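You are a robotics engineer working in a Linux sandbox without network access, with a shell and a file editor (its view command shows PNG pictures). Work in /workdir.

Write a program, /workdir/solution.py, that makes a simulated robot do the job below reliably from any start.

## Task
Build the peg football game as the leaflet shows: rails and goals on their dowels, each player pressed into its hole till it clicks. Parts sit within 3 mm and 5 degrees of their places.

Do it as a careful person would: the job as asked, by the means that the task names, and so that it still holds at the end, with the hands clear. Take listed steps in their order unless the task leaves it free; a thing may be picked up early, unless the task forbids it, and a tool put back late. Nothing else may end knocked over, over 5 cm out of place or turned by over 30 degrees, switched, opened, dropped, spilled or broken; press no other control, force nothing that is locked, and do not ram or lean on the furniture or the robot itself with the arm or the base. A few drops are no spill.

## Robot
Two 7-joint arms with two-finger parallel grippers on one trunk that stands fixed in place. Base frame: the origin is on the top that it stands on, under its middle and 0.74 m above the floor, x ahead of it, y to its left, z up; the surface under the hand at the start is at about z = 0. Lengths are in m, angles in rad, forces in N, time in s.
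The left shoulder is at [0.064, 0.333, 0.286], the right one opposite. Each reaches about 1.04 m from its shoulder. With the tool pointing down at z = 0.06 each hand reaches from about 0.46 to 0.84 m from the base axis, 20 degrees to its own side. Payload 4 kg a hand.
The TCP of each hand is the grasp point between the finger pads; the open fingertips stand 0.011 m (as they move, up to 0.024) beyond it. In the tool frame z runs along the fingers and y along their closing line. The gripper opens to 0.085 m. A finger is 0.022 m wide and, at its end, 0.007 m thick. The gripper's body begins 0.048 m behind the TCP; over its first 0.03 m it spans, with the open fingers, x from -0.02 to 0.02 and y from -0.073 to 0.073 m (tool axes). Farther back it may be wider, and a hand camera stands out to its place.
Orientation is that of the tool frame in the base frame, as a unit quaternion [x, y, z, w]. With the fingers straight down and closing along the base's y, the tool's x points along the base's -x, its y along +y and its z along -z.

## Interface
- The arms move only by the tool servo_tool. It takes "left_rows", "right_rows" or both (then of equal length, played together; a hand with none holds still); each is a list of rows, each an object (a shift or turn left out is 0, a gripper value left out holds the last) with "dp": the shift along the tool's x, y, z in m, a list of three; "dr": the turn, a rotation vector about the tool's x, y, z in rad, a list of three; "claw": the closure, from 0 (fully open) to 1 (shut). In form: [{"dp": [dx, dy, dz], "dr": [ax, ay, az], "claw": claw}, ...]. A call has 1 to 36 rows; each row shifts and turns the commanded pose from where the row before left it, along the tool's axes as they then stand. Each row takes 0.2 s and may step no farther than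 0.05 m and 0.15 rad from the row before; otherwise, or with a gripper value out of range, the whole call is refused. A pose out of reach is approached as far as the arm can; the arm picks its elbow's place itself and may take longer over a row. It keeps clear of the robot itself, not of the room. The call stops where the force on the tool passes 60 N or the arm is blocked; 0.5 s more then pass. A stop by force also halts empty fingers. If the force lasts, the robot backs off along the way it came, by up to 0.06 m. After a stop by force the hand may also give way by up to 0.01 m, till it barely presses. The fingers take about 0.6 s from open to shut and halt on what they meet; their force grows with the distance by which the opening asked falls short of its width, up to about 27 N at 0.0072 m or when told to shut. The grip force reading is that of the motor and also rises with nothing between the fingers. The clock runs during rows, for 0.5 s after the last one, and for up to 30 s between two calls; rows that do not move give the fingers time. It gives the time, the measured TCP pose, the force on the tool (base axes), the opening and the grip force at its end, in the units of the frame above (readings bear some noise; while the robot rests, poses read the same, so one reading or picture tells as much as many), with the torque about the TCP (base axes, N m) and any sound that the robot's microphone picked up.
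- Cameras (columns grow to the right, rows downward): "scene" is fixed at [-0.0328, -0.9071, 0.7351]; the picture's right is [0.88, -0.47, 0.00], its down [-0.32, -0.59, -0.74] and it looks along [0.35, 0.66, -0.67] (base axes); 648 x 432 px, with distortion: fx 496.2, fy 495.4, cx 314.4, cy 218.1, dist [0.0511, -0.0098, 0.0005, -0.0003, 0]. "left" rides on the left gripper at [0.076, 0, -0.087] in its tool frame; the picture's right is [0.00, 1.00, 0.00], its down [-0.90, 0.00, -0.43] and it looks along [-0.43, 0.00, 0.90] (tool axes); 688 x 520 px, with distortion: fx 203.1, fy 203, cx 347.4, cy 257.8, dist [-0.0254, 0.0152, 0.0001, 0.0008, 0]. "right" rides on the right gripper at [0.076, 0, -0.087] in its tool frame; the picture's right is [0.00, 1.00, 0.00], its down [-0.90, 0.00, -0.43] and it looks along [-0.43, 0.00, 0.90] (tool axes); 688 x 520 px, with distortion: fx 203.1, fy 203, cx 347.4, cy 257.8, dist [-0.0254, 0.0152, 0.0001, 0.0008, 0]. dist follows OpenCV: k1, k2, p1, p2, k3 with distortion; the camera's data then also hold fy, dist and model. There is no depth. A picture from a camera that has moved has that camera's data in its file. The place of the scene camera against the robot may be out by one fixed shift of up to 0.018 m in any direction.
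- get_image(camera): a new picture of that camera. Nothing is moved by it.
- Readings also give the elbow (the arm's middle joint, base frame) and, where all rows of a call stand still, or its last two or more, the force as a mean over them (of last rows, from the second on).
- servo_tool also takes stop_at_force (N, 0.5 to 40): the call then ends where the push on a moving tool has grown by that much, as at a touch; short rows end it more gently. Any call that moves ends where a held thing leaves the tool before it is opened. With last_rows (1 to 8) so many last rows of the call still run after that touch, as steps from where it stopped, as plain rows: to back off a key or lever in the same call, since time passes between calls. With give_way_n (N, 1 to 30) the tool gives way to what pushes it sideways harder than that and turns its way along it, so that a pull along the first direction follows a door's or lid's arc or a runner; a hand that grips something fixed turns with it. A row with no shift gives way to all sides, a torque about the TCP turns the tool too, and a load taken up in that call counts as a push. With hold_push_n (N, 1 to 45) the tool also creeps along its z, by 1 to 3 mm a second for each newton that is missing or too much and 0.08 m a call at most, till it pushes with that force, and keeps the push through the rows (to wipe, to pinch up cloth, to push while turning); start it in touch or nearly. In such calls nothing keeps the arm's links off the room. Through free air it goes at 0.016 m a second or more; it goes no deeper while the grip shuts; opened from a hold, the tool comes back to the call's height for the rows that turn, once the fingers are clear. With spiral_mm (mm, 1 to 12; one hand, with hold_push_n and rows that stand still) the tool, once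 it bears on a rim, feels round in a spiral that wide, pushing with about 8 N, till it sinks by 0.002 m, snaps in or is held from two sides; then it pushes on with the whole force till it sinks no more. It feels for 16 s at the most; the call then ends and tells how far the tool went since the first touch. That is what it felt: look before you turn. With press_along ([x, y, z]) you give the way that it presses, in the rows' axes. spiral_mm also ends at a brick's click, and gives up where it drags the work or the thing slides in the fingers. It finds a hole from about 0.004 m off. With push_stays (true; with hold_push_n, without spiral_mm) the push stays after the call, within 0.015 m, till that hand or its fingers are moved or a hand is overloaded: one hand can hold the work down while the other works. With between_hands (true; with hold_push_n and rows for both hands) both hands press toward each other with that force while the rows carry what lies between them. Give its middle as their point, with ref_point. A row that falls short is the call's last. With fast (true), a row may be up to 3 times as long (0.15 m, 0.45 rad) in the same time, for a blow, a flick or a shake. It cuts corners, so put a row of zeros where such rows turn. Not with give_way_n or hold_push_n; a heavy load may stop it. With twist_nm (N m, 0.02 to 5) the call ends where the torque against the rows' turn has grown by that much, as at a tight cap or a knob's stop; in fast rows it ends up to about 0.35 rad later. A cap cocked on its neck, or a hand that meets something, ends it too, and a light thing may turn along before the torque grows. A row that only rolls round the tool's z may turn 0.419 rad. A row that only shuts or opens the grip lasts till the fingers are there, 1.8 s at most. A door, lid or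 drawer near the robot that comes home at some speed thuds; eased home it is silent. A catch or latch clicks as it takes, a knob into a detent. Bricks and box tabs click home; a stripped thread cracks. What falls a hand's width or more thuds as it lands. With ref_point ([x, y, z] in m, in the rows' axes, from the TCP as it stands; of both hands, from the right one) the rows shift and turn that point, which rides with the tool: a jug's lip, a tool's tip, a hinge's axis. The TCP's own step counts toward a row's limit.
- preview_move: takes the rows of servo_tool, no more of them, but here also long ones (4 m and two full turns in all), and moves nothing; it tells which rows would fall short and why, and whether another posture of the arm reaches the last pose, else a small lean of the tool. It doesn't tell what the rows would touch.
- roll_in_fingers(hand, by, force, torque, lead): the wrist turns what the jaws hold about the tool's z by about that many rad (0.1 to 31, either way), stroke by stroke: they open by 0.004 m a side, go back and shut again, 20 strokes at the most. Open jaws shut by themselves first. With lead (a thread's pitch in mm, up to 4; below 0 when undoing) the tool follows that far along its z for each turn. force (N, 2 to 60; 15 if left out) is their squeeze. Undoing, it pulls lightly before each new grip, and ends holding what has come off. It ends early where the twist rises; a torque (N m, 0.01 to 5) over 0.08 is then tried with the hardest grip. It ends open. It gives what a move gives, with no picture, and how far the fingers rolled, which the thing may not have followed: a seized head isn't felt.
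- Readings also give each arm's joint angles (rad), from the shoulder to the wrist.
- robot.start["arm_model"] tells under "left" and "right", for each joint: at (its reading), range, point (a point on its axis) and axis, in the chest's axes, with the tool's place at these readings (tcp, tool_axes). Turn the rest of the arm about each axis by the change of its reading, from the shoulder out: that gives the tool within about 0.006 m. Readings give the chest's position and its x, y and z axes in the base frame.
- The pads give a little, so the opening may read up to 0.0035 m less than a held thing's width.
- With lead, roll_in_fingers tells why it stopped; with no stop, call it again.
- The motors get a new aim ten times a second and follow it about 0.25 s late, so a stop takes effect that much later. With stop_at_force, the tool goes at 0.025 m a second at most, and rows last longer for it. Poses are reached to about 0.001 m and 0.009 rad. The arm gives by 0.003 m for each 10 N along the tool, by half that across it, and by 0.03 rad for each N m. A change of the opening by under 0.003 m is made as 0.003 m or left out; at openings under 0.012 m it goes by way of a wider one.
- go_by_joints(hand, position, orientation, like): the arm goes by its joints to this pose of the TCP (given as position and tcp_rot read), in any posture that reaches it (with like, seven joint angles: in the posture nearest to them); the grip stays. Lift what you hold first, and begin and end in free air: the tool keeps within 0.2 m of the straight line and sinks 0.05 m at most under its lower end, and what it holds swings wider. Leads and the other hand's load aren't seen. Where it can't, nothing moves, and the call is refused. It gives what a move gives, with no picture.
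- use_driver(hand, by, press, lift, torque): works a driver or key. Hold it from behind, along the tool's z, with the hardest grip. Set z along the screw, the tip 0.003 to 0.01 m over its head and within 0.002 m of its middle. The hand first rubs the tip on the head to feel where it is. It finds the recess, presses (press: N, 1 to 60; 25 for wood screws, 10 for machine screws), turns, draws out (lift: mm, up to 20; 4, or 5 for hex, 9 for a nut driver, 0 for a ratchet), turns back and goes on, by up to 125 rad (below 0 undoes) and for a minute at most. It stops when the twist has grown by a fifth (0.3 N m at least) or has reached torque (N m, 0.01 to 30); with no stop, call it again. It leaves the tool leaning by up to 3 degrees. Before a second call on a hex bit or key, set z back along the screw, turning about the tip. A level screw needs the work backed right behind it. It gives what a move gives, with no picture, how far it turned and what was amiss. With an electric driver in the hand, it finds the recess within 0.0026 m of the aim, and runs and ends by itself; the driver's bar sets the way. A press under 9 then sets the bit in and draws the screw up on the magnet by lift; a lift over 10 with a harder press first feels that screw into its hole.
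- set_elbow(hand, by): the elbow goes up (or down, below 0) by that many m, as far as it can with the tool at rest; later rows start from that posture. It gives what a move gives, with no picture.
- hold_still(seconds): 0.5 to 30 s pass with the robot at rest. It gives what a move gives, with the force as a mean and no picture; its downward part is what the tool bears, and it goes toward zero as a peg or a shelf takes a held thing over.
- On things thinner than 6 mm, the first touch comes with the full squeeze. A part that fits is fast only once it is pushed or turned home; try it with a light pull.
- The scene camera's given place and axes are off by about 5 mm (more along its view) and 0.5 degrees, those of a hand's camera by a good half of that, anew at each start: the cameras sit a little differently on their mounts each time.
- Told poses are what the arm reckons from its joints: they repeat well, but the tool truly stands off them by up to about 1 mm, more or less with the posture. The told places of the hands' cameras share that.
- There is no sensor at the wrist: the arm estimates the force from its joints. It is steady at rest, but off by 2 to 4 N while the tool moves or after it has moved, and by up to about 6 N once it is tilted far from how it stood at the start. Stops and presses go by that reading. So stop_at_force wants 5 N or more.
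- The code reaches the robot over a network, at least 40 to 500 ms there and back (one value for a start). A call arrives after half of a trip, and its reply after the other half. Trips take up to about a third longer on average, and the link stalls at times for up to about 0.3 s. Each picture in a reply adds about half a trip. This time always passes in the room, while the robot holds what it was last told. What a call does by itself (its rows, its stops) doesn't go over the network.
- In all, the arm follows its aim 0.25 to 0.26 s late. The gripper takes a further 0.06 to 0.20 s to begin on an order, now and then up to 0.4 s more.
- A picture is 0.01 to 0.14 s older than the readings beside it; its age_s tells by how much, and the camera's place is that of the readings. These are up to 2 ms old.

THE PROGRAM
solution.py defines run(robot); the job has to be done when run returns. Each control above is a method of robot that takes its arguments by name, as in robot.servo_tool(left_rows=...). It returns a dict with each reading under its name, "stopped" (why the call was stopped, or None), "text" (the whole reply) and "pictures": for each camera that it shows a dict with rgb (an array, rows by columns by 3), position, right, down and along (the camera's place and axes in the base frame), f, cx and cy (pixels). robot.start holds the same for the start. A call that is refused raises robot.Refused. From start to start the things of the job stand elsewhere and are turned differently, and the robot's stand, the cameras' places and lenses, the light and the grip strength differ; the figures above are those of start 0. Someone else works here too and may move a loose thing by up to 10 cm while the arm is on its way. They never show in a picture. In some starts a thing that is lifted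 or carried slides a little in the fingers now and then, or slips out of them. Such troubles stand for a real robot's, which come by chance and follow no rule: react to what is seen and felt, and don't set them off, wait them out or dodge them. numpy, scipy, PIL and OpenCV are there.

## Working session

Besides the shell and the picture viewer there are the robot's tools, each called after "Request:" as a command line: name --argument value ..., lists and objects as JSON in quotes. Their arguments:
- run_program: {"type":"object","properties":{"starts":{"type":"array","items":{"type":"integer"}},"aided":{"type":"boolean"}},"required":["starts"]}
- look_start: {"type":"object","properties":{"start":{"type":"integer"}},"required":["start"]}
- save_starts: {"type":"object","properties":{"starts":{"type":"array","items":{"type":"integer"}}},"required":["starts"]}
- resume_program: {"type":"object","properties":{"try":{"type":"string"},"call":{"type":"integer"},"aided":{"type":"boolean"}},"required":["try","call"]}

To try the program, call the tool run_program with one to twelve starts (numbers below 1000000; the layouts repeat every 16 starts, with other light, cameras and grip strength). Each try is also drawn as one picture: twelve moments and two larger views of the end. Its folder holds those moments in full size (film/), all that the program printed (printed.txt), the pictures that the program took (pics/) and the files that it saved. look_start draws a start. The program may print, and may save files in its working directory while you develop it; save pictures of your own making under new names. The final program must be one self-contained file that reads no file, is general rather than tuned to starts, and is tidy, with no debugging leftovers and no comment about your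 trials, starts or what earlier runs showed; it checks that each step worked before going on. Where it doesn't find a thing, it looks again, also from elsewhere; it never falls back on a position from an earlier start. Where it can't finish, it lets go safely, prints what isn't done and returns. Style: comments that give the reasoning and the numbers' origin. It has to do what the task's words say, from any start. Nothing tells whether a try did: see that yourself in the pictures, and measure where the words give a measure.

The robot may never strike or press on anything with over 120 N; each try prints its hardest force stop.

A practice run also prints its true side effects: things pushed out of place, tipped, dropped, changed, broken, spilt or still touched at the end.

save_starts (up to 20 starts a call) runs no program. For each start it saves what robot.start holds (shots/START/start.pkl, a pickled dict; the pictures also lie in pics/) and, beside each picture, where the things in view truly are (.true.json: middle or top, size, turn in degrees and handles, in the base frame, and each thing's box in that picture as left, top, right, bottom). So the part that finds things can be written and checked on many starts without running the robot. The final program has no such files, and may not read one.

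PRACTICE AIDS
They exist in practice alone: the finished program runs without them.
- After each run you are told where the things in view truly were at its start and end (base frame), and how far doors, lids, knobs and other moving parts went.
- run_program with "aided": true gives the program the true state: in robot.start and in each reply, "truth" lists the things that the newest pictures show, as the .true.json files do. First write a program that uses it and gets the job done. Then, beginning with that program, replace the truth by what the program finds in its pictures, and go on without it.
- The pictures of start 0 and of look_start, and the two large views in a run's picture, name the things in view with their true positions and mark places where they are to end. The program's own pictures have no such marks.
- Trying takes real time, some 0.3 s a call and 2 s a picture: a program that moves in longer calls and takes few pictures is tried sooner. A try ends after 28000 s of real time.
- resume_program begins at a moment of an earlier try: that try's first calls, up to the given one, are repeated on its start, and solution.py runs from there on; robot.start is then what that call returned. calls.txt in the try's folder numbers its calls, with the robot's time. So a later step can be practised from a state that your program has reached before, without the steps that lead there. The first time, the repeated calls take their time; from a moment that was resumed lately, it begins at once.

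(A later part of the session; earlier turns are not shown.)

Request:
run_program --starts '[64,65,66,67,68,69,70,71,72,73,74,75]'

```text
start 64: the program ran to its end; ended at 1104 s after 694 calls; force stops 0; side effects: none; picture: runs/019_start64/film.png
truly, at the start (base frame, m): football board middle [0.323, -0.206, 0.016], turned 98.0 degrees; long side rail middle [0.33, 0.182, 0.014], turned 0.0 degrees; short end rail middle [0.33, 0.085, 0.014], turned 0.0 degrees; goal middle [0.377, -0.51, 0.024], turned 0.0 degrees; long side rail middle [0.33, 0.134, 0.014], turned 0.0 degrees; short end rail middle [0.33, 0.033, 0.014], turned 0.0 degrees; goal middle [0.437, -0.51, 0.024], turned 0.0 degrees; red player middle [0.315, -0.588, 0.026], turned -90.0 degrees; red player middle [0.26, -0.588, 0.026], turned -90.0 degrees; red player middle [0.205, -0.536, 0.026], turned -90.0 degrees; red player middle [0.315, -0.536, 0.026], turned -90.0 degrees; red player middle [0.205, -0.432, 0.026], turned -90.0 degrees; red player middle [0.205, -0.484, 0.026], turned -90.0 degrees; blue player middle [0.26, -0.432, 0.026], turned -90.0 degrees; blue player middle [0.26, -0.536, 0.026], turned -90.0 degrees; blue player middle [0.315, -0.484, 0.026], turned -90.0 degrees
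truly, at the end (base frame, m): football board middle [0.323, -0.206, 0.016], turned 98.0 degrees; long side rail middle [0.221, -0.221, 0.031], turned 99.0 degrees; short end rail middle [0.3, -0.05, 0.031], turned 8.0 degrees; goal middle [0.344, -0.342, 0.041], turned -82.0 degrees; long side rail middle [0.425, -0.191, 0.031], turned 98.0 degrees; short end rail middle [0.346, -0.362, 0.031], turned 9.0 degrees; goal middle [0.296, -0.018, 0.023], turned -89.0 degrees; red player middle [0.339, -0.31, 0.033], turned -36.0 degrees; red player middle [0.387, -0.262, 0.033], turned -36.0 degrees; red player middle [0.278, -0.278, 0.033], turned -23.0 degrees; red player middle [0.33, -0.25, 0.034], turned -22.0 degrees; red player middle [0.259, -0.15, 0.033], turned -21.0 degrees; red player middle [0.375, -0.178, 0.033], turned -23.0 degrees; blue player middle [0.381, -0.217, 0.034], turned -7.0 degrees; blue player middle [0.317, -0.161, 0.033], turned -7.0 degrees; blue player middle [0.308, -0.102, 0.033], turned -138.0 degrees
[228] the blue player at (105, 0) mm on the board: PRACTICE DROP
[476] the goal at (137.5, 0) mm on the board: PRACTICE DROP
[505] the goal at (137.5, 0) mm on the board: no grip reaches both the part and its place
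[505] the goal at (137.5, 0) mm on the board: no grip reaches both the part and its place
[505] the goal at (137.5, 0) mm on the board: no grip reaches both the part and its place
[505] the goal at (137.5, 0) mm on the board: no grip reaches both the part and its place
[505] the goal at (137.5, 0) mm on the board: no grip reaches both the part and its place
[505] the goal at (137.5, 0) mm on the board: no grip reaches both the part and its place
[505] the goal at (137.5, 0) mm on the board: no grip reaches both the part and its place
[505] the goal at (137.5, 0) mm on the board: no grip reaches both the part and its place
[556] the end rail at (158, 0) mm on the board: PRACTICE DROP
[694] Not done: the goal at (137.5, 0) mm on the board

start 65: the program ran to its end; ended at 1919 s after 1026 calls; force stops 0; side effects: none; picture: runs/019_start65/film.png
truly, at the start (base frame, m): football board middle [0.316, -0.202, 0.016], turned -97.0 degrees; long side rail middle [0.33, 0.182, 0.014], turned 0.0 degrees; short end rail middle [0.33, 0.085, 0.014], turned 0.0 degrees; goal middle [0.377, -0.51, 0.024], turned 0.0 degrees; long side rail middle [0.33, 0.134, 0.014], turned 0.0 degrees; short end rail middle [0.33, 0.033, 0.014], turned 0.0 degrees; goal middle [0.437, -0.51, 0.024], turned 0.0 degrees; red player middle [0.315, -0.588, 0.026], turned -90.0 degrees; red player middle [0.26, -0.588, 0.026], turned -90.0 degrees; red player middle [0.205, -0.536, 0.026], turned -90.0 degrees; red player middle [0.315, -0.536, 0.026], turned -90.0 degrees; red player middle [0.205, -0.432, 0.026], turned -90.0 degrees; red player middle [0.205, -0.484, 0.026], turned -90.0 degrees; blue player middle [0.26, -0.432, 0.026], turned -90.0 degrees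; blue player middle [0.26, -0.536, 0.026], turned -90.0 degrees; blue player middle [0.315, -0.484, 0.026], turned -90.0 degrees
truly, at the end (base frame, m): football board middle [0.315, -0.203, 0.016], turned -97.0 degrees; long side rail middle [0.213, -0.191, 0.031], turned -97.0 degrees; short end rail middle [0.297, -0.36, 0.031], turned -7.0 degrees; goal middle [0.331, -0.066, 0.041], turned 83.0 degrees; long side rail middle [0.418, -0.215, 0.031], turned -97.0 degrees; short end rail middle [0.333, -0.046, 0.031], turned -7.0 degrees; goal middle [0.299, -0.34, 0.041], turned -97.0 degrees; red player middle [0.327, -0.099, 0.033], turned -7.0 degrees; red player middle [0.32, -0.158, 0.035], turned -9.0 degrees; red player middle [0.268, -0.132, 0.033], turned 7.0 degrees; red player middle [0.377, -0.145, 0.035], turned -22.0 degrees; red player middle [0.362, -0.274, 0.033], turned -52.0 degrees; red player middle [0.258, -0.216, 0.033], turned -22.0 degrees; blue player middle [0.263, -0.177, 0.033], turned -22.0 degrees; blue player middle [0.253, -0.261, 0.033], turned -51.0 degrees; blue player middle [0.31, -0.248, 0.033], turned 100.0 degrees
[264] the blue player at (45, 0) mm on the board: PRACTICE DROP
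[434] the goal at (137.5, 0) mm on the board: PRACTICE DROP
[450] the goal at (137.5, 0) mm on the board: the goal faces the other way
[494] the end rail at (-158, 0) mm on the board: PRACTICE DROP
[534] the end rail at (-158, 0) mm on the board: the rail is not where it was offered
[598] the end rail at (158, 0) mm on the board: the side rail next to it is not where it was
[624] the end rail at (158, 0) mm on the board: the right hand was stopped: stopped in row 14 (right hand): the held thing left the tool; the commanded pose is now the measured
[642] the end rail at (158, 0) mm on the board: the side rail had to be pushed to where it can be gripped
[709] the side rail at (0, -103) mm on the board: the side rail is not where it was
[772] the side rail at (0, -103) mm on the board: it does not sit on its place
[880] the side rail at (0, -103) mm on the board: the side rail does not go in
[896] the side rail at (0, -103) mm on the board: the side rail moved
[949] the side rail at (0, 103) mm on the board: the side rail had to be pushed to where it can be gripped
[1026] The game is built.

start 66: the program ran to its end; ended at 996 s after 696 calls; force stops 0; side effects: none; picture: runs/019_start66/film.png
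truly, at the start (base frame, m): football board middle [0.304, -0.194, 0.016], turned -89.0 degrees; long side rail middle [0.312, 0.176, 0.014], turned -2.0 degrees; short end rail middle [0.309, 0.08, 0.014], turned -2.0 degrees; goal middle [0.375, -0.513, 0.024], turned -1.0 degrees; long side rail middle [0.31, 0.128, 0.014], turned -2.0 degrees; short end rail middle [0.307, 0.027, 0.014], turned -2.0 degrees; goal middle [0.435, -0.513, 0.024], turned -1.0 degrees; red player middle [0.312, -0.59, 0.026], turned -91.0 degrees; red player middle [0.257, -0.589, 0.026], turned -91.0 degrees; red player middle [0.202, -0.537, 0.026], turned -91.0 degrees; red player middle [0.312, -0.538, 0.026], turned -91.0 degrees; red player middle [0.204, -0.433, 0.026], turned -91.0 degrees; red player middle [0.203, -0.485, 0.026], turned -91.0 degrees; blue player middle [0.259, -0.433, 0.026], turned -91.0 degrees; blue player middle [0.257, -0.537, 0.026], turned -91.0 degrees; blue player middle [0.313, -0.486, 0.026], turned -91.0 degrees
truly, at the end (base frame, m): football board middle [0.304, -0.19, 0.016], turned -91.0 degrees; long side rail middle [0.407, -0.193, 0.031], turned 89.0 degrees; short end rail middle [0.3, -0.349, 0.031], turned -1.0 degrees; goal middle [0.307, -0.053, 0.041], turned 89.0 degrees; long side rail middle [0.201, -0.187, 0.031], turned 89.0 degrees; short end rail middle [0.308, -0.033, 0.031], turned -2.0 degrees; goal middle [0.3, -0.329, 0.041], turned -91.0 degrees; red player middle [0.307, -0.085, 0.033], turned -3.0 degrees; red player middle [0.305, -0.145, 0.033], turned -3.0 degrees; red player middle [0.251, -0.124, 0.033], turned 12.0 degrees; red player middle [0.361, -0.127, 0.033], turned -17.0 degrees; red player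 middle [0.357, -0.257, 0.033], turned -62.0 degrees; red player middle [0.248, -0.209, 0.033], turned -17.0 degrees; blue player middle [0.249, -0.169, 0.033], turned -17.0 degrees; blue player middle [0.301, -0.295, 0.033], turned -47.0 degrees; blue player middle [0.303, -0.235, 0.033], turned -47.0 degrees
[277] the blue player at (20, 55) mm on the board: PRACTICE DROP
[377] the goal at (-137.5, 0) mm on the board: PRACTICE DROP
[392] the goal at (-137.5, 0) mm on the board: the goal has too little room for this grip
[400] the goal at (-137.5, 0) mm on the board: the goal had to be pushed to where it can be gripped
[417] the goal at (-137.5, 0) mm on the board: the goal had to be pushed to where it can be gripped
[468] the goal at (137.5, 0) mm on the board: the goal is not where it was
[641] the side rail at (0, 103) mm on the board: PRACTICE DROP
[696] The game is built.

start 67: the program ran to its end; ended at 1259 s after 780 calls; force stops 0; side effects: none; picture: runs/019_start67/film.png
truly, at the start (base frame, m): football board middle [0.283, -0.214, 0.016], turned -87.0 degrees; long side rail middle [0.31, 0.174, 0.014], turned 3.0 degrees; short end rail middle [0.295, 0.058, 0.014], turned 2.0 degrees; goal middle [0.377, -0.51, 0.024], turned 0.0 degrees; long side rail middle [0.312, 0.126, 0.014], turned 3.0 degrees; short end rail middle [0.317, 0.025, 0.014], turned 3.0 degrees; goal middle [0.437, -0.51, 0.024], turned 0.0 degrees; red player middle [0.315, -0.588, 0.026], turned -90.0 degrees; red player middle [0.26, -0.588, 0.026], turned -90.0 degrees; red player middle [0.205, -0.536, 0.026], turned -90.0 degrees; red player middle [0.315, -0.536, 0.026], turned -90.0 degrees; red player middle [0.205, -0.432, 0.026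], turned -90.0 degrees; red player middle [0.205, -0.484, 0.026], turned -90.0 degrees; blue player middle [0.26, -0.432, 0.026], turned -90.0 degrees; blue player middle [0.26, -0.536, 0.026], turned -90.0 degrees; blue player middle [0.315, -0.484, 0.026], turned -90.0 degrees
truly, at the end (base frame, m): football board middle [0.283, -0.213, 0.016], turned -87.0 degrees; long side rail middle [0.386, -0.207, 0.031], turned 93.0 degrees; short end rail middle [0.274, -0.055, 0.031], turned -177.0 degrees; goal middle [0.275, -0.076, 0.041], turned 93.0 degrees; long side rail middle [0.18, -0.219, 0.031], turned 93.0 degrees; short end rail middle [0.291, -0.371, 0.031], turned 3.0 degrees; goal middle [0.291, -0.351, 0.041], turned -87.0 degrees; red player middle [0.277, -0.109, 0.033], turned 2.0 degrees; red player middle [0.28, -0.168, 0.033], turned -12.0 degrees; red player middle [0.224, -0.151, 0.033], turned 17.0 degrees; red player middle [0.334, -0.145, 0.034], turned -12.0 degrees; red player middle [0.341, -0.275, 0.033], turned -42.0 degrees; red player middle [0.229, -0.236, 0.033], turned -12.0 degrees; blue player middle [0.227, -0.196, 0.033], turned -15.0 degrees; blue player middle [0.337, -0.19, 0.033], turned 139.0 degrees; blue player middle [0.232, -0.281, 0.033], turned -57.0 degrees
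[226] the blue player at (65, -55) mm on the board: PRACTICE DROP
[254] the blue player at (65, -55) mm on the board: the blue player had to be pushed to where it can be gripped
[353] the blue player at (-20, 55) mm on the board: the blue player is not between the fingers
[459] the goal at (-137.5, 0) mm on the board: PRACTICE DROP
[573] the end rail at (158, 0) mm on the board: PRACTICE DROP
[593] the end rail at (158, 0) mm on the board: the end rail had to be pushed to where it can be gripped
[780] The game is built.

start 68: the program ran to its end; ended at 1005 s after 697 calls; force stops 0; side effects: none; picture: runs/019_start68/film.png
truly, at the start (base frame, m): football board middle [0.339, -0.199, 0.016], turned -87.0 degrees; long side rail middle [0.33, 0.182, 0.014], turned 0.0 degrees; short end rail middle [0.33, 0.085, 0.014], turned 0.0 degrees; goal middle [0.377, -0.51, 0.024], turned 0.0 degrees; long side rail middle [0.33, 0.134, 0.014], turned 0.0 degrees; short end rail middle [0.33, 0.033, 0.014], turned 0.0 degrees; goal middle [0.437, -0.51, 0.024], turned 0.0 degrees; red player middle [0.315, -0.588, 0.026], turned -90.0 degrees; red player middle [0.26, -0.588, 0.026], turned -90.0 degrees; red player middle [0.205, -0.536, 0.026], turned -90.0 degrees; red player middle [0.315, -0.536, 0.026], turned -90.0 degrees; red player middle [0.205, -0.432, 0.026], turned -90.0 degrees; red player middle [0.205, -0.484, 0.026], turned -90.0 degrees; blue player middle [0.26, -0.432, 0.026], turned -90.0 degrees; blue player middle [0.26, -0.536, 0.026], turned -90.0 degrees; blue player middle [0.315, -0.484, 0.026], turned -90.0 degrees
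truly, at the end (base frame, m): 
[315] the blue player at (20, 55) mm on the board: PRACTICE DROP
[470] the goal at (137.5, 0) mm on the board: PRACTICE DROP
[523] the end rail at (-158, 0) mm on the board: PRACTICE DROP
[697] The game is built.

start 69: the program ran to its end; ended at 937 s after 709 calls; force stops 0; side effects: none; picture: runs/019_start69/film.png
truly, at the start (base frame, m): football board middle [0.295, -0.162, 0.016], turned -176.0 degrees; long side rail middle [0.325, 0.179, 0.014], turned -2.0 degrees; short end rail middle [0.322, 0.083, 0.014], turned -2.0 degrees; goal middle [0.377, -0.497, 0.024], turned -1.0 degrees; long side rail middle [0.323, 0.131, 0.014], turned -2.0 degrees; short end rail middle [0.32, 0.03, 0.014], turned -2.0 degrees; goal middle [0.437, -0.497, 0.024], turned -1.0 degrees; red player middle [0.314, -0.574, 0.026], turned -91.0 degrees; red player middle [0.259, -0.574, 0.026], turned -91.0 degrees; red player middle [0.205, -0.521, 0.026], turned -91.0 degrees; red player middle [0.315, -0.522, 0.026], turned -91.0 degrees; red player middle [0.206, -0.417, 0.026], turned -91.0 degrees; red player middle [0.205, -0.469, 0.026], turned -91.0 degrees; blue player middle [0.261, -0.418, 0.026], turned -91.0 degrees; blue player middle [0.26, -0.522, 0.026], turned -91.0 degrees; blue player middle [0.315, -0.47, 0.026], turned -91.0 degrees
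truly, at the end (base frame, m): football board middle [0.296, -0.166, 0.016], turned -177.0 degrees; long side rail middle [0.302, -0.268, 0.031], turned 3.0 degrees; short end rail middle [0.138, -0.175, 0.031], turned 93.0 degrees; goal middle [0.158, -0.174, 0.041], turned -177.0 degrees; long side rail middle [0.29, -0.063, 0.031], turned 3.0 degrees; short end rail middle [0.453, -0.156, 0.031], turned 93.0 degrees; goal middle [0.433, -0.157, 0.041], turned 3.0 degrees; red player middle [0.4, -0.16, 0.033], turned -12.0 degrees; red player middle [0.364, -0.217, 0.033], turned -27.0 degrees; red player middle [0.234, -0.225, 0.033], turned -12.0 degrees; red player middle [0.341, -0.163, 0.033], turned -26.0 degrees; red player middle [0.273, -0.112, 0.033], turned -12.0 degrees; red player middle [0.357, -0.107, 0.033], turned -12.0 degrees; blue player middle [0.312, -0.11, 0.033], turned -12.0 degrees; blue player middle [0.251, -0.168, 0.033], turned -12.0 degrees; blue player middle [0.228, -0.115, 0.033], turned -12.0 degrees
[113] the red player at (-65, -55) mm on the board: the red player next to it is not where it was
[311] the blue player at (-20, 55) mm on the board: PRACTICE DROP
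[415] the goal at (-137.5, 0) mm on the board: the goal next to it is not where it was
[440] the goal at (-137.5, 0) mm on the board: PRACTICE DROP
[629] the side rail at (0, 103) mm on the board: PRACTICE DROP
[709] The game is built.

start 70: the program ran to its end; ended at 1256 s after 789 calls; force stops 0; side effects: none; picture: runs/019_start70/film.png
truly, at the start (base frame, m): football board middle [0.326, -0.203, 0.016], turned -89.0 degrees; long side rail middle [0.297, 0.184, 0.014], turned 4.0 degrees; short end rail middle [0.304, 0.088, 0.014], turned 4.0 degrees; goal middle [0.376, -0.504, 0.024], turned -2.0 degrees; long side rail middle [0.301, 0.137, 0.014], turned 4.0 degrees; short end rail middle [0.308, 0.036, 0.014], turned 4.0 degrees; goal middle [0.436, -0.507, 0.024], turned -2.0 degrees; red player middle [0.311, -0.58, 0.026], turned -92.0 degrees; red player middle [0.256, -0.578, 0.026], turned -92.0 degrees; red player middle [0.203, -0.524, 0.026], turned -92.0 degrees; red player middle [0.313, -0.528, 0.026], turned -92.0 degrees; red player middle [0.207, -0.42, 0.026], turned -92.0 degrees; red player middle [0.205, -0.472, 0.026], turned -92.0 degrees; blue player middle [0.262, -0.422, 0.026], turned -92.0 degrees; blue player middle [0.258, -0.526, 0.026], turned -92.0 degrees; blue player middle [0.315, -0.476, 0.026], turned -92.0 degrees
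truly, at the end (base frame, m): football board middle [0.326, -0.204, 0.016], turned -88.0 degrees; long side rail middle [0.428, -0.201, 0.031], turned 91.0 degrees; short end rail middle [0.33, -0.362, 0.031], turned 1.0 degrees; goal middle [0.322, -0.066, 0.041], turned 92.0 degrees; long side rail middle [0.223, -0.206, 0.031], turned 91.0 degrees; short end rail middle [0.322, -0.045, 0.031], turned -179.0 degrees; goal middle [0.329, -0.342, 0.041], turned -89.0 degrees; red player middle [0.323, -0.099, 0.033], turned -1.0 degrees; red player middle [0.379, -0.137, 0.032], turned -18.0 degrees; red player middle [0.269, -0.14, 0.033], turned 14.0 degrees; red player middle [0.325, -0.159, 0.034], turned -30.0 degrees; red player middle [0.383, -0.267, 0.033], turned 15.0 degrees; red player middle [0.271, -0.225, 0.033], turned -15.0 degrees; blue player middle [0.27, -0.185, 0.033], turned -15.0 degrees; blue player middle [0.327, -0.249, 0.032], turned -129.0 degrees; blue player middle [0.329, -0.309, 0.032], turned -56.0 degrees
[296] the blue player at (45, 0) mm on the board: PRACTICE DROP
[310] the blue player at (45, 0) mm on the board: the blue player has too little room for this grip
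[314] the blue player at (45, 0) mm on the board: the blue player has too little room for this grip
[322] the blue player at (45, 0) mm on the board: the blue player had to be pushed to where it can be gripped
[339] the blue player at (45, 0) mm on the board: the blue player cannot be reached: the fingers met something
[541] the goal at (137.5, 0) mm on the board: PRACTICE DROP
[557] the goal at (137.5, 0) mm on the board: the goal faces the other way
[601] the end rail at (-158, 0) mm on the board: PRACTICE DROP
[619] the end rail at (-158, 0) mm on the board: the end rail had to be pushed to where it can be gripped
[789] The game is built.

start 71: the program ran to its end; ended at 1211 s after 777 calls; force stops 0; side effects: none; picture: runs/019_start71/film.png
truly, at the start (base frame, m): football board middle [0.287, -0.199, 0.016], turned 77.0 degrees; long side rail middle [0.33, 0.182, 0.014], turned 0.0 degrees; short end rail middle [0.33, 0.085, 0.014], turned 0.0 degrees; goal middle [0.377, -0.51, 0.024], turned 0.0 degrees; long side rail middle [0.33, 0.134, 0.014], turned 0.0 degrees; short end rail middle [0.33, 0.033, 0.014], turned 0.0 degrees; goal middle [0.437, -0.51, 0.024], turned 0.0 degrees; red player middle [0.315, -0.588, 0.026], turned -90.0 degrees; red player middle [0.26, -0.588, 0.026], turned -90.0 degrees; red player middle [0.205, -0.536, 0.026], turned -90.0 degrees; red player middle [0.315, -0.536, 0.026], turned -90.0 degrees; red player middle [0.205, -0.432, 0.026], turned -90.0 degrees; red player middle [0.205, -0.484, 0.026], turned -90.0 degrees; blue player middle [0.26, -0.432, 0.026], turned -90.0 degrees; blue player middle [0.26, -0.536, 0.026], turned -90.0 degrees; blue player middle [0.315, -0.484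, 0.026], turned -90.0 degrees
truly, at the end (base frame, m): football board middle [0.287, -0.2, 0.016], turned 77.0 degrees; long side rail middle [0.186, -0.177, 0.031], turned 77.0 degrees; short end rail middle [0.322, -0.046, 0.031], turned -13.0 degrees; goal middle [0.318, -0.065, 0.041], turned 77.0 degrees; long side rail middle [0.387, -0.223, 0.031], turned 77.0 degrees; short end rail middle [0.251, -0.354, 0.031], turned -13.0 degrees; goal middle [0.256, -0.334, 0.041], turned -103.0 degrees; red player middle [0.263, -0.302, 0.033], turned -43.0 degrees; red player middle [0.345, -0.192, 0.033], turned -13.0 degrees; red player middle [0.277, -0.243, 0.033], turned -14.0 degrees; red player middle [0.326, -0.275, 0.033], turned -28.0 degrees; red player middle [0.248, -0.124, 0.033], turned -13.0 degrees; red player middle [0.219, -0.251, 0.033], turned 6.0 degrees; blue player middle [0.336, -0.231, 0.033], turned -27.0 degrees; blue player middle [0.355, -0.149, 0.034], turned -13.0 degrees; blue player middle [0.31, -0.097, 0.033], turned -98.0 degrees
[198] the blue player at (105, 0) mm on the board: the right hand was stopped: stopped in row 12 (right hand): the held thing left the tool; the commanded pose is now the measu
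[219] the blue player at (105, 0) mm on the board: the blue player is not between the fingers
[236] the blue player at (105, 0) mm on the board: the blue player had to be pushed to where it can be gripped
[330] the blue player at (45, 0) mm on the board: PRACTICE DROP
[468] the goal at (-137.5, 0) mm on the board: the goal faces the other way
[499] the goal at (137.5, 0) mm on the board: the goal is not where it was
[514] the goal at (137.5, 0) mm on the board: the goal faces the other way
[528] the goal at (137.5, 0) mm on the board: PRACTICE DROP
[582] the end rail at (-158, 0) mm on the board: PRACTICE DROP
[777] The game is built.

start 72: the program ran to its end; ended at 1021 s after 760 calls; force stops 0; side effects: none; picture: runs/019_start72/film.png
truly, at the start (base frame, m): football board middle [0.297, -0.198, 0.016], turned -85.0 degrees; long side rail middle [0.324, 0.179, 0.014], turned 1.0 degrees; short end rail middle [0.326, 0.082, 0.014], turned 1.0 degrees; goal middle [0.377, -0.51, 0.024], turned 0.0 degrees; long side rail middle [0.325, 0.131, 0.014], turned 1.0 degrees; short end rail middle [0.327, 0.03, 0.014], turned 1.0 degrees; goal middle [0.437, -0.51, 0.024], turned 0.0 degrees; red player middle [0.315, -0.588, 0.026], turned -90.0 degrees; red player middle [0.26, -0.588, 0.026], turned -90.0 degrees; red player middle [0.205, -0.536, 0.026], turned -90.0 degrees; red player middle [0.315, -0.536, 0.026], turned -90.0 degrees; red player middle [0.205, -0.432, 0.026], turned -90.0 degrees; red player middle [0.205, -0.484, 0.026], turned -90.0 degrees; blue player middle [0.26, -0.432, 0.026], turned -90.0 degrees; blue player middle [0.26, -0.536, 0.026], turned -90.0 degrees; blue player middle [0.315, -0.484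, 0.026], turned -90.0 degrees
truly, at the end (base frame, m): football board middle [0.296, -0.199, 0.016], turned -85.0 degrees; long side rail middle [0.399, -0.19, 0.031], turned 95.0 degrees; short end rail middle [0.31, -0.357, 0.031], turned 5.0 degrees; goal middle [0.283, -0.062, 0.041], turned 95.0 degrees; long side rail middle [0.193, -0.208, 0.031], turned 95.0 degrees; short end rail middle [0.283, -0.042, 0.031], turned 5.0 degrees; goal middle [0.308, -0.336, 0.041], turned -85.0 degrees; red player middle [0.287, -0.094, 0.033], turned 5.0 degrees; red player middle [0.292, -0.154, 0.033], turned -10.0 degrees; red player middle [0.356, -0.259, 0.033], turned -13.0 degrees; red player middle [0.345, -0.129, 0.033], turned -10.0 degrees; red player middle [0.243, -0.224, 0.034], turned -22.0 degrees; red player middle [0.235, -0.139, 0.033], turned 5.0 degrees; blue player middle [0.239, -0.184, 0.033], turned -9.0 degrees; blue player middle [0.247, -0.268, 0.033], turned -40.0 degrees; blue player middle [0.3, -0.244, 0.033], turned -39.0 degrees
[149] the red player at (-65, -55) mm on the board: the red player next to it is not where it was
[326] the blue player at (20, 55) mm on the board: PRACTICE DROP
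[345] the blue player at (20, 55) mm on the board: the blue player had to be pushed to where it can be gripped
[525] the goal at (-137.5, 0) mm on the board: PRACTICE DROP
[639] the end rail at (158, 0) mm on the board: PRACTICE DROP
[760] The game is built.

start 73: the program ran to its end; ended at 1018 s after 710 calls; force stops 0; side effects: none; picture: runs/019_start73/film.png
truly, at the start (base frame, m): football board middle [0.282, -0.153, 0.016], turned 172.0 degrees; long side rail middle [0.33, 0.182, 0.014], turned 0.0 degrees; short end rail middle [0.372, 0.085, 0.014], turned -1.0 degrees; goal middle [0.377, -0.51, 0.024], turned 0.0 degrees; long side rail middle [0.33, 0.134, 0.014], turned 0.0 degrees; short end rail middle [0.33, 0.033, 0.014], turned 0.0 degrees; goal middle [0.437, -0.51, 0.024], turned 0.0 degrees; red player middle [0.315, -0.588, 0.026], turned -90.0 degrees; red player middle [0.26, -0.588, 0.026], turned -90.0 degrees; red player middle [0.205, -0.536, 0.026], turned -90.0 degrees; red player middle [0.315, -0.536, 0.026], turned -90.0 degrees; red player middle [0.205, -0.432, 0.026], turned -90.0 degrees; red player middle [0.205, -0.484, 0.026], turned -90.0 degrees; blue player middle [0.26, -0.432, 0.026], turned -90.0 degrees; blue player middle [0.26, -0.536, 0.026], turned -90.0 degrees; blue player middle [0.315, -0.484, 0.026], turned -90.0 degrees
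truly, at the end (base frame, m): football board middle [0.282, -0.152, 0.016], turned 172.0 degrees; long side rail middle [0.268, -0.254, 0.031], turned -9.0 degrees; short end rail middle [0.439, -0.176, 0.031], turned 82.0 degrees; goal middle [0.419, -0.172, 0.041], turned -8.0 degrees; long side rail middle [0.298, -0.05, 0.031], turned -9.0 degrees; short end rail middle [0.126, -0.13, 0.031], turned 82.0 degrees; goal middle [0.146, -0.133, 0.041], turned 172.0 degrees; red player middle [0.386, -0.168, 0.033], turned -23.0 degrees; red player middle [0.327, -0.159, 0.033], turned -8.0 degrees; red player middle [0.355, -0.108, 0.033], turned 6.0 degrees; red player middle [0.339, -0.216, 0.033], turned -23.0 degrees; red player middle [0.21, -0.197, 0.033], turned -23.0 degrees; red player middle [0.271, -0.095, 0.033], turned 8.0 degrees; blue player middle [0.255, -0.204, 0.033], turned -22.0 degrees; blue player middle [0.238, -0.146, 0.033], turned 6.0 degrees; blue player middle [0.226, -0.088, 0.033], turned -23.0 degrees
[217] the blue player at (105, 0) mm on the board: PRACTICE DROP
[494] the goal at (137.5, 0) mm on the board: PRACTICE DROP
[513] the goal at (137.5, 0) mm on the board: the goal faces the other way
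[655] the side rail at (0, 103) mm on the board: PRACTICE DROP
[710] The game is built.

start 74: the program ran to its end; ended at 1157 s after 799 calls; force stops 0; side effects: none; picture: runs/019_start74/film.png
truly, at the start (base frame, m): football board middle [0.256, 0.038, 0.016], turned -2.0 degrees; long side rail middle [0.305, 0.47, 0.014], turned -4.0 degrees; short end rail middle [0.298, 0.373, 0.014], turned -4.0 degrees; goal middle [0.377, -0.21, 0.024], turned 0.0 degrees; long side rail middle [0.301, 0.422, 0.014], turned -4.0 degrees; short end rail middle [0.294, 0.321, 0.014], turned -4.0 degrees; goal middle [0.437, -0.21, 0.024], turned 0.0 degrees; red player middle [0.315, -0.288, 0.026], turned -90.0 degrees; red player middle [0.26, -0.288, 0.026], turned -90.0 degrees; red player middle [0.205, -0.236, 0.026], turned -90.0 degrees; red player middle [0.315, -0.236, 0.026], turned -90.0 degrees; red player middle [0.205, -0.132, 0.026], turned -90.0 degrees; red player middle [0.205, -0.184, 0.026], turned -90.0 degrees; blue player middle [0.26, -0.132, 0.026], turned -90.0 degrees; blue player middle [0.26, -0.236, 0.026], turned -90.0 degrees; blue player middle [0.315, -0.184, 0.026], turned -90.0 degrees
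truly, at the end (base frame, m): football board middle [0.256, 0.037, 0.016], turned -3.0 degrees; long side rail middle [0.251, -0.065, 0.031], turned -3.0 degrees; short end rail middle [0.414, 0.031, 0.031], turned -93.0 degrees; goal middle [0.119, 0.044, 0.041], turned 177.0 degrees; long side rail middle [0.261, 0.14, 0.031], turned -3.0 degrees; short end rail middle [0.098, 0.044, 0.031], turned 87.0 degrees; goal middle [0.394, 0.032, 0.041], turned -3.0 degrees; red player middle [0.211, 0.039, 0.033], turned -31.0 degrees; red player middle [0.274, -0.019, 0.034], turned -48.0 degrees; red player middle [0.324, 0.09, 0.033], turned -64.0 degrees; red player middle [0.151, 0.042, 0.033], turned -32.0 degrees; red player middle [0.194, 0.095, 0.033], turned -77.0 degrees; red player middle [0.189, -0.015, 0.033], turned -63.0 degrees; blue player middle [0.301, 0.036, 0.033], turned 2.0 degrees; blue player middle [0.239, 0.093, 0.033], turned -81.0 degrees; blue player middle [0.361, 0.033, 0.033], turned -63.0 degrees
[275] the blue player at (45, 0) mm on the board: PRACTICE DROP
[453] the goal at (137.5, 0) mm on the board: PRACTICE DROP
[470] the goal at (137.5, 0) mm on the board: the goal faces the other way
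[499] the end rail at (-158, 0) mm on the board: the end rail is not where it was
[519] the end rail at (-158, 0) mm on the board: the end rail had to be pushed to where it can be gripped
[567] the end rail at (-158, 0) mm on the board: PRACTICE DROP
[608] the end rail at (-158, 0) mm on the board: the right hand was stopped: stopped in row 6 (right hand): the force on the tool changed by as much as was asked; the commanded
[610] the end rail at (-158, 0) mm on the board: the right hand was stopped: stopped in row 7 (right hand): the held thing left the tool; the commanded pose is now the measured
[799] The game is built.

start 75: the program ran to its end; ended at 830 s after 574 calls; force stops 0; side effects: none; picture: runs/019_start75/film.png
truly, at the start (base frame, m): football board middle [0.261, 0.076, 0.016], turned -179.0 degrees; long side rail middle [0.296, 0.488, 0.014], turned 0.0 degrees; short end rail middle [0.296, 0.392, 0.014], turned 0.0 degrees; goal middle [0.377, -0.21, 0.024], turned 0.0 degrees; long side rail middle [0.296, 0.44, 0.014], turned 0.0 degrees; short end rail middle [0.296, 0.339, 0.014], turned 0.0 degrees; goal middle [0.437, -0.21, 0.024], turned 0.0 degrees; red player middle [0.315, -0.288, 0.026], turned -90.0 degrees; red player middle [0.26, -0.288, 0.026], turned -90.0 degrees; red player middle [0.205, -0.236, 0.026], turned -90.0 degrees; red player middle [0.315, -0.236, 0.026], turned -90.0 degrees; red player middle [0.205, -0.132, 0.026], turned -90.0 degrees; red player middle [0.205, -0.184, 0.026], turned -90.0 degrees; blue player middle [0.26, -0.132, 0.026], turned -90.0 degrees; blue player middle [0.26, -0.236, 0.026], turned -90.0 degrees; blue player middle [0.315, -0.184, 0.026], turned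 -90.0 degrees
truly, at the end (base frame, m): football board middle [0.261, 0.076, 0.016], turned -179.0 degrees; long side rail middle [0.258, 0.179, 0.031], turned 1.0 degrees; short end rail middle [0.419, 0.079, 0.031], turned -88.0 degrees; goal middle [0.399, 0.079, 0.041], turned 1.0 degrees; long side rail middle [0.296, 0.44, 0.014], turned 0.0 degrees; short end rail middle [0.323, 0.416, 0.014], turned -1.0 degrees; goal middle [0.123, 0.073, 0.041], turned -179.0 degrees; red player middle [0.306, 0.077, 0.033], turned -43.0 degrees; red player middle [0.24, 0.131, 0.033], turned -43.0 degrees; red player middle [0.197, 0.019, 0.033], turned -58.0 degrees; red player middle [0.366, 0.079, 0.033], turned -59.0 degrees; red player middle [0.327, 0.023, 0.033], turned -103.0 degrees; red player middle [0.325, 0.133, 0.033], turned -73.0 degrees; blue player middle [0.216, 0.075, 0.033], turned -38.0 degrees; blue player middle [0.282, 0.022, 0.033], turned -74.0 degrees; blue player middle [0.156, 0.073, 0.033], turned -44.0 degrees
[262] the blue player at (45, 0) mm on the board: PRACTICE DROP
[415] the goal at (137.5, 0) mm on the board: PRACTICE DROP
[433] the goal at (137.5, 0) mm on the board: the goal faces the other way
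[474] the end rail at (-158, 0) mm on the board: PRACTICE DROP
[533] the end rail at (158, 0) mm on the board: the end rail is not where it was
[542] the end rail at (158, 0) mm on the board: no grip reaches both the part and its place
[542] the end rail at (158, 0) mm on the board: no grip reaches both the part and its place
[542] the end rail at (158, 0) mm on the board: no grip reaches both the part and its place
[542] the end rail at (158, 0) mm on the board: no grip reaches both the part and its place
[542] the end rail at (158, 0) mm on the board: no grip reaches both the part and its place
[542] the end rail at (158, 0) mm on the board: no grip reaches both the part and its place
[542] the end rail at (158, 0) mm on the board: no grip reaches both the part and its place
[542] the end rail at (158, 0) mm on the board: no grip reaches both the part and its place
[542] the end rail at (158, 0) mm on the board: no grip reaches both the part and its place
[573] the side rail at (0, 103) mm on the board: no grip reaches both the part and its place
[573] the side rail at (0, 103) mm on the board: no grip reaches both the part and its place
[573] the side rail at (0, 103) mm on the board: no grip reaches both the part and its place
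[573] the side rail at (0, 103) mm on the board: no grip reaches both the part and its place
[573] the side rail at (0, 103) mm on the board: no grip reaches both the part and its place
[573] the side rail at (0, 103) mm on the board: no grip reaches both the part and its place
[573] the side rail at (0, 103) mm on the board: no grip reaches both the part and its place
[573] the side rail at (0, 103) mm on the board: no grip reaches both the part and its place
[573] the side rail at (0, 103) mm on the board: no grip reaches both the part and its place
[573] the side rail at (0, 103) mm on the board: no grip reaches both the part and its place
[574] Not done: the end rail at (158, 0) mm on the board; the side rail at (0, 103) mm on the board
```

```bash
cd /workdir && mkdir -p keep && for d in runs/019_*; do cp -r $d keep/; done; du -sh keep; df -h . | tail -1; cat nts.py; python3 nts.py runs/019_start75 470 580 | cut -c1-260
```

```text
4.4G	keep
/dev/vda        252G   12G   70G  15% /
import sys,re,glob
run=sys.argv[1]; a=int(sys.argv[2]) if len(sys.argv)>2 else 0; z=int(sys.argv[3]) if len(sys.argv)>3 else 10**9
full=len(sys.argv)>2
d=(glob.glob(f'keep/{run}')+glob.glob(f'runs/{run}'))[0]; last=None
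for l in open(d+'/notes.txt'):
    m=re.match(r'\[(\d+) \d+s p(\d+)\] (.*)',l)
    if not m or not a<=int(m[1])<=z: continue
    t=m[3].replace(' mm on the board','')
    if not full and not (t.startswith(('##','fallen','DROP','forgot','offered','short','stopped')) or t.startswith('plan') and ('to place' not in t or re.search(r'tilts \[ ?[3-9]\d',t))): continue
    if t==last: continue
    last=t; print(f'{m[1]} p{m[2]}',re.sub(r' +',' ',t)[:230])Traceback (most recent call last):
  File "/workdir/nts.py", line 4, in <module>
    d=(glob.glob(f'keep/{run}')+glob.glob(f'runs/{run}'))[0]; last=None
      ~~~~~~~~~~~~~~~~~~~~~~~~~~~~~~~~~~~~~~~~~~~~~~~~~~~^^^
IndexError: list index out of range
```

View /workdir/runs/019_start75/film.png

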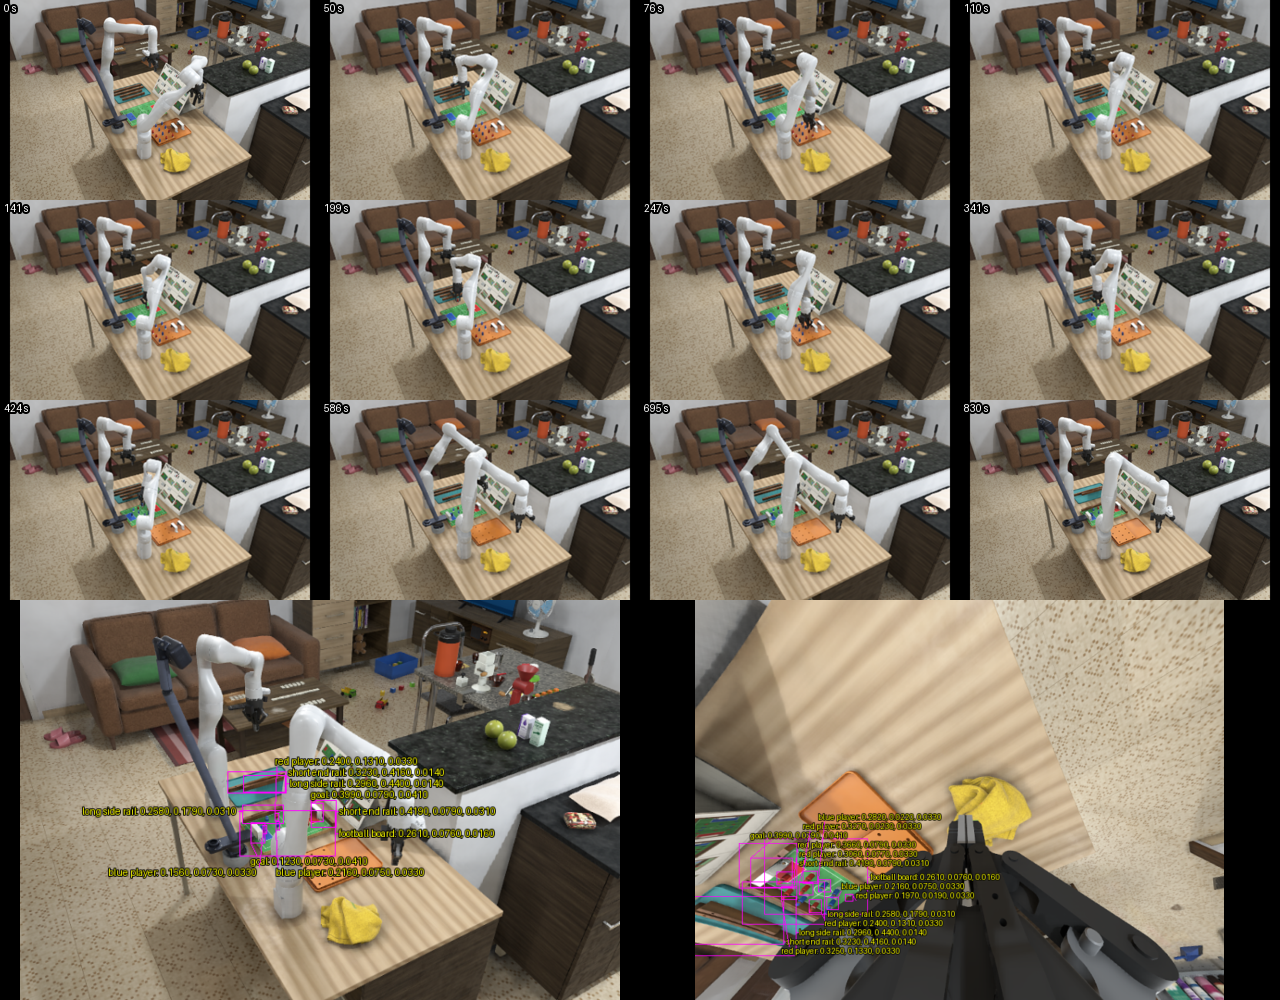

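```bash
cd /workdir && python3 nts.py 019_start75 470 580 | cut -c1-230; ls keep; cat pp.py rp.py
```

```text
470 p103 in hand [ 0. 0.04 -0.17] [-0. 0.39 0.03] 0.95 44 14.0 
474 p103 ## the end rail at (-158, 0): PRACTICE DROP
474 p103 DROPPED end rail [417.4 145. 124.7]
484 p106 fallen? end rail 0.77 488 [388.69 199.08 46.97] 59 114
484 p106 tray orange [ 325. -200.] [196. 294.] 90.0
484 p106 tray teal [296. 368.] [136. 320.] 90.0
493 p109 fallen? end rail 0.95 355 [399.35 194.55 34.6 ] 87 18
493 p109 tray orange [ 328. -202.] [294. 216.] -0.0
493 p109 tray teal [297. 415.] [218. 324.] 90.0
494 p109 plan the end rail at (-158, 0) left 3.62 [399.35 194.55 34.6 ] grip ((70, 0, 13), 14, True) 0.028 tilts [10. 8.] headings [-93. 92.] to place
497 p110 confirm [-0.06 -0.01 -0. ] 0.96 120
499 p111 confirm [ 0.2 0.3 -0. ] 1.0 69
499 p111 refit [399.31 194.54 34.77] 18.1
501 p112 both [-0.08 0.04 -0.12] 0.97 1.0 57 [399.23 194.58 34.65] [ 0.01 0.1 -0. ]
502 p112 gripped 14.0 [-0.3 1.5 0.9] [-66.9 0.51 37.54]
505 p113 in hand [-0. -0.05 0.42] [-0. 0.16 -0.01] 0.9 41 14.0 
507 p114 in hand [-0.01 -0.08 0.07] [-0. -0.15 -0.04] 0.81 42 14.0 
509 p115 in hand [0. 0.06 0.4 ] [ 0. -0.04 0.12] 0.93 41 14.0 
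515 p115 stage 1 [ 0.45 -0.08 -0.2 ] [ 0. -0.1 0.7] False [0.08, 0.17, 0.06]
518 p115 pressing pose left [210. 0.] 0.39
521 p115 pressed [ 0.47 0.39 -0.13] [ 1. -1. 2.6] False
523 p115 pressing pose left [210. 0.] 0.15
526 p115 pressed [-0.16 -0.57 0.07] [-0.5 -0.1 2.3] False
528 p115 plan the end rail at (158, 0) left 2.23 [295.84 338.65 4.22] grip ((-70, 0, 13), 14, True) 0.028 tilts [22. 22.] headings [ -0. -88.] to place
531 p116 confirm [0.16 0.43 0. ] 1.0 116
533 p117 confirm [-7.26 -4.77 0. ] 0.11 66
533 p117 ## the end rail at (158, 0): the end rail is not where it was
542 p120 fallen? end rail 1.0 341 [322.39 417.29 4.91] 179 2
542 p120 tray orange [ 225. -107.] [139. 60.] 33.7
542 p120 tray teal [296. 416.] [216. 322.] 90.0
542 p120 ## the end rail at (158, 0): no grip reaches both the part and its place
543 p120 plan the side rail at (0, -103) left 0.09 [295.89 488.15 4.41] grip ((0, 0, 13), 14, True) 0.028 tilts [8. 8.] headings [0. 2.] to place
546 p121 confirm [-0.28 0.14 0. ] 0.95 103
548 p122 confirm [ 1.06 -0.17 0. ] 1.0 86
551 p123 both [-0.15 0.07 -0.06] 0.93 0.91 66 [296.16 488.23 5.64] [ 0. -0.02 -0. ]
553 p123 gripped 14.0 [-1. 0.1 0.3] [ 1.24 0.11 28.95]
556 p124 in hand [ 0.01 0.01 -0.45] [ 0. -0.05 0.05] 0.85 55 14.0 
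558 p125 in hand [ 0.03 -0.11 -0.15] [ 0. -0.19 -0.02] 0.85 55 14.0 
560 p126 in hand [-0.07 -0.37 0.18] [ 0. -1.31 -0.15] 0.83 59 14.0 
561 p126 stage 1 [-0.02 -0.31 -0.02] [-0.6 -0.6 -0.1] False [0.07, -0.05, 0.1]
564 p126 pressing pose left [0. 0.] 0.01
567 p126 pressed [-0.8 0.4 -0.58] [-0.7 0. 1. ] False
569 p126 pressing pose left [300. 15.] 0.76
572 p126 pressed [ 0.05 -0.69 -0.22] [-0.8 -1.1 2.7] False
573 p126 ## the side rail at (0, 103): no grip reaches both the part and its place
011_start18
011_start19
011_start21
011_start23
011_start25
011_start27
011_start28
011_start30
015_start40
015_start41
015_start43
015_start45
015_start46
015_start47
015_start48
016_start0
016_start1
016_start10
016_start11
016_start13
016_start2
016_start3
016_start4
016_start5
016_start6
016_start7
016_start9
017_start0
017_start1
017_start12
017_start2
017_start3
017_start5
017_start7
017_start9
018_start52
018_start53
018_start54
018_start55
018_start56
018_start57
018_start58
018_start59
018_start60
018_start61
018_start62
018_start63
019_start64
019_start65
019_start66
019_start67
019_start68
019_start69
019_start70
019_start71
019_start72
019_start73
019_start74
019_start75
# pp.py RUN p1 p2 ... : sheet of program pictures
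import sys,glob,cv2,numpy as np
run=sys.argv[1]; d=(glob.glob(f'keep/{run}')+glob.glob(f'runs/{run}'))[0]
F=[f for f in sorted(glob.glob(d+'/pics/*.png'),key=lambda f:int(f.split('/')[-1].split('_')[0])) if not f.split('/')[-1].startswith('000_')]
ims=[]
for p in sys.argv[2:]:
    im=cv2.imread(F[int(p)-1]); im=cv2.resize(im,(688,520)); cv2.putText(im,p,(5,20),0,0.7,(0,255,255),2); ims.append(im)
if len(ims)%2 and len(ims)>1: ims.append(ims[0]*0)
cv2.imwrite('v/a.png',np.vstack([np.hstack(ims[k:k+2]) for k in range(0,len(ims),2)]))
import glob,pickle,json,sys,re
__DROPS__=[]
exec(''.join(open(f).read() for f in sorted(glob.glob('src/[a-z]_*.py'))))
print=builtins.print
note=lambda *a:None
NM={'short end rail':'end rail','long side rail':'side rail'}
class Run:
    def __init__(s,run):
        s.d=d=(glob.glob(f'keep/{run}')+glob.glob(f'runs/{run}')+glob.glob(f'keep/{run}*')+glob.glob(f'runs/{run}*'))[0]; s.L=L=pickle.load(open(d+'/log.pkl','rb'))
        s.F=[f for f in sorted(glob.glob(d+'/pics/*.png'),key=lambda f:int(f.split('/')[-1].split('_')[0])) if not f.split('/')[-1].startswith('000_')]
        s.mounts=[(int(m[0]),pose(np.array(m[1].split(),float)*MM,np.radians(np.array(m[2].split(),float)))) for m in re.findall(r'\[(\d+) \d+s p\d+\] mount \[(.*?)\] \[(.*?)\]',open((glob.glob(d+'/notes.txt')+[d+'/printed.txt'])[0]).read())]
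        s.P=[]; last=L[0][2]; s.mount={'left':np.eye(4),'right':np.eye(4)}
        for i,(n,k,r) in enumerate(L):
            if 'right_position' in r: last=r
            if n=='get_image': s.P.append((i,k['camera'],r,last))
            for c,M in s.mounts:
                if c==i: s.mount[s.P[-1][1]]=M
    def view(s,p):
        i,h,r,last=s.P[p-1]; pic=dict(r['pictures'][h]); pic['rgb']=cv2.imread(s.F[p-1])[...,::-1]
        if h=='scene': return View(pic)
        T=pose(last[h+'_position'],Rotation.from_quat(last[h+'_tcp_rot']).as_rotvec())
        return View(pic,s.mount[h],T,last[h+'_finger_gap'])
    def truth(s,p,kind=''):
        return [t for t in s.P[p-1][2].get('truth',[]) if kind in NM.get(t['name'],t['name'])]
def draw(view,shape,T,half=40,scale=5,reach=1.5,at=None,label=''):
    pts,al=shape.contour(apply(inv(T),view.eye),T[2,:3]); pts,al=apply(T,pts),al@T[:3,:3].T
    c=np.round(view.project(T[:3,3]+0.015*UP) if at is None else at).astype(int)
    hx,hy=(half,half) if np.isscalar(half) else half
    im=cv2.getRectSubPix(view.rgb,(2*hx+1,2*hy+1),(float(c[0]),float(c[1]))); im=cv2.resize(np.clip(255*(im/255)**0.7,0,255).astype(np.uint8),None,fx=scale,fy=scale,interpolation=cv2.INTER_CUBIC)[...,::-1].copy()
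    seen=view.sees(pts)
    if seen.any():
      good,uv,n=shape.measure(view,pts[seen],al[seen],reach); pr=view.project(pts[seen])
      for p,u,g in zip(pr,uv,good):
        ok=g and norm(p-u)<0.9
        cv2.circle(im,tuple(np.round((p-c+(hx,hy)+0.5)*scale-0.5).astype(int).tolist()),1,(0,255,0) if ok else (255,0,255),-1)
    cv2.putText(im,label,(4,16),0,0.5,(0,255,255),1)
    return im
def sheet(ims,name='v/a.png'):
    n=max(1,min(len(ims),1400//ims[0].shape[1])); ims=list(ims)
    while len(ims)%n: ims.append(ims[0]*0)
    cv2.imwrite(name,np.vstack([np.hstack(ims[k:k+n]) for k in range(0,len(ims),n)]))
```

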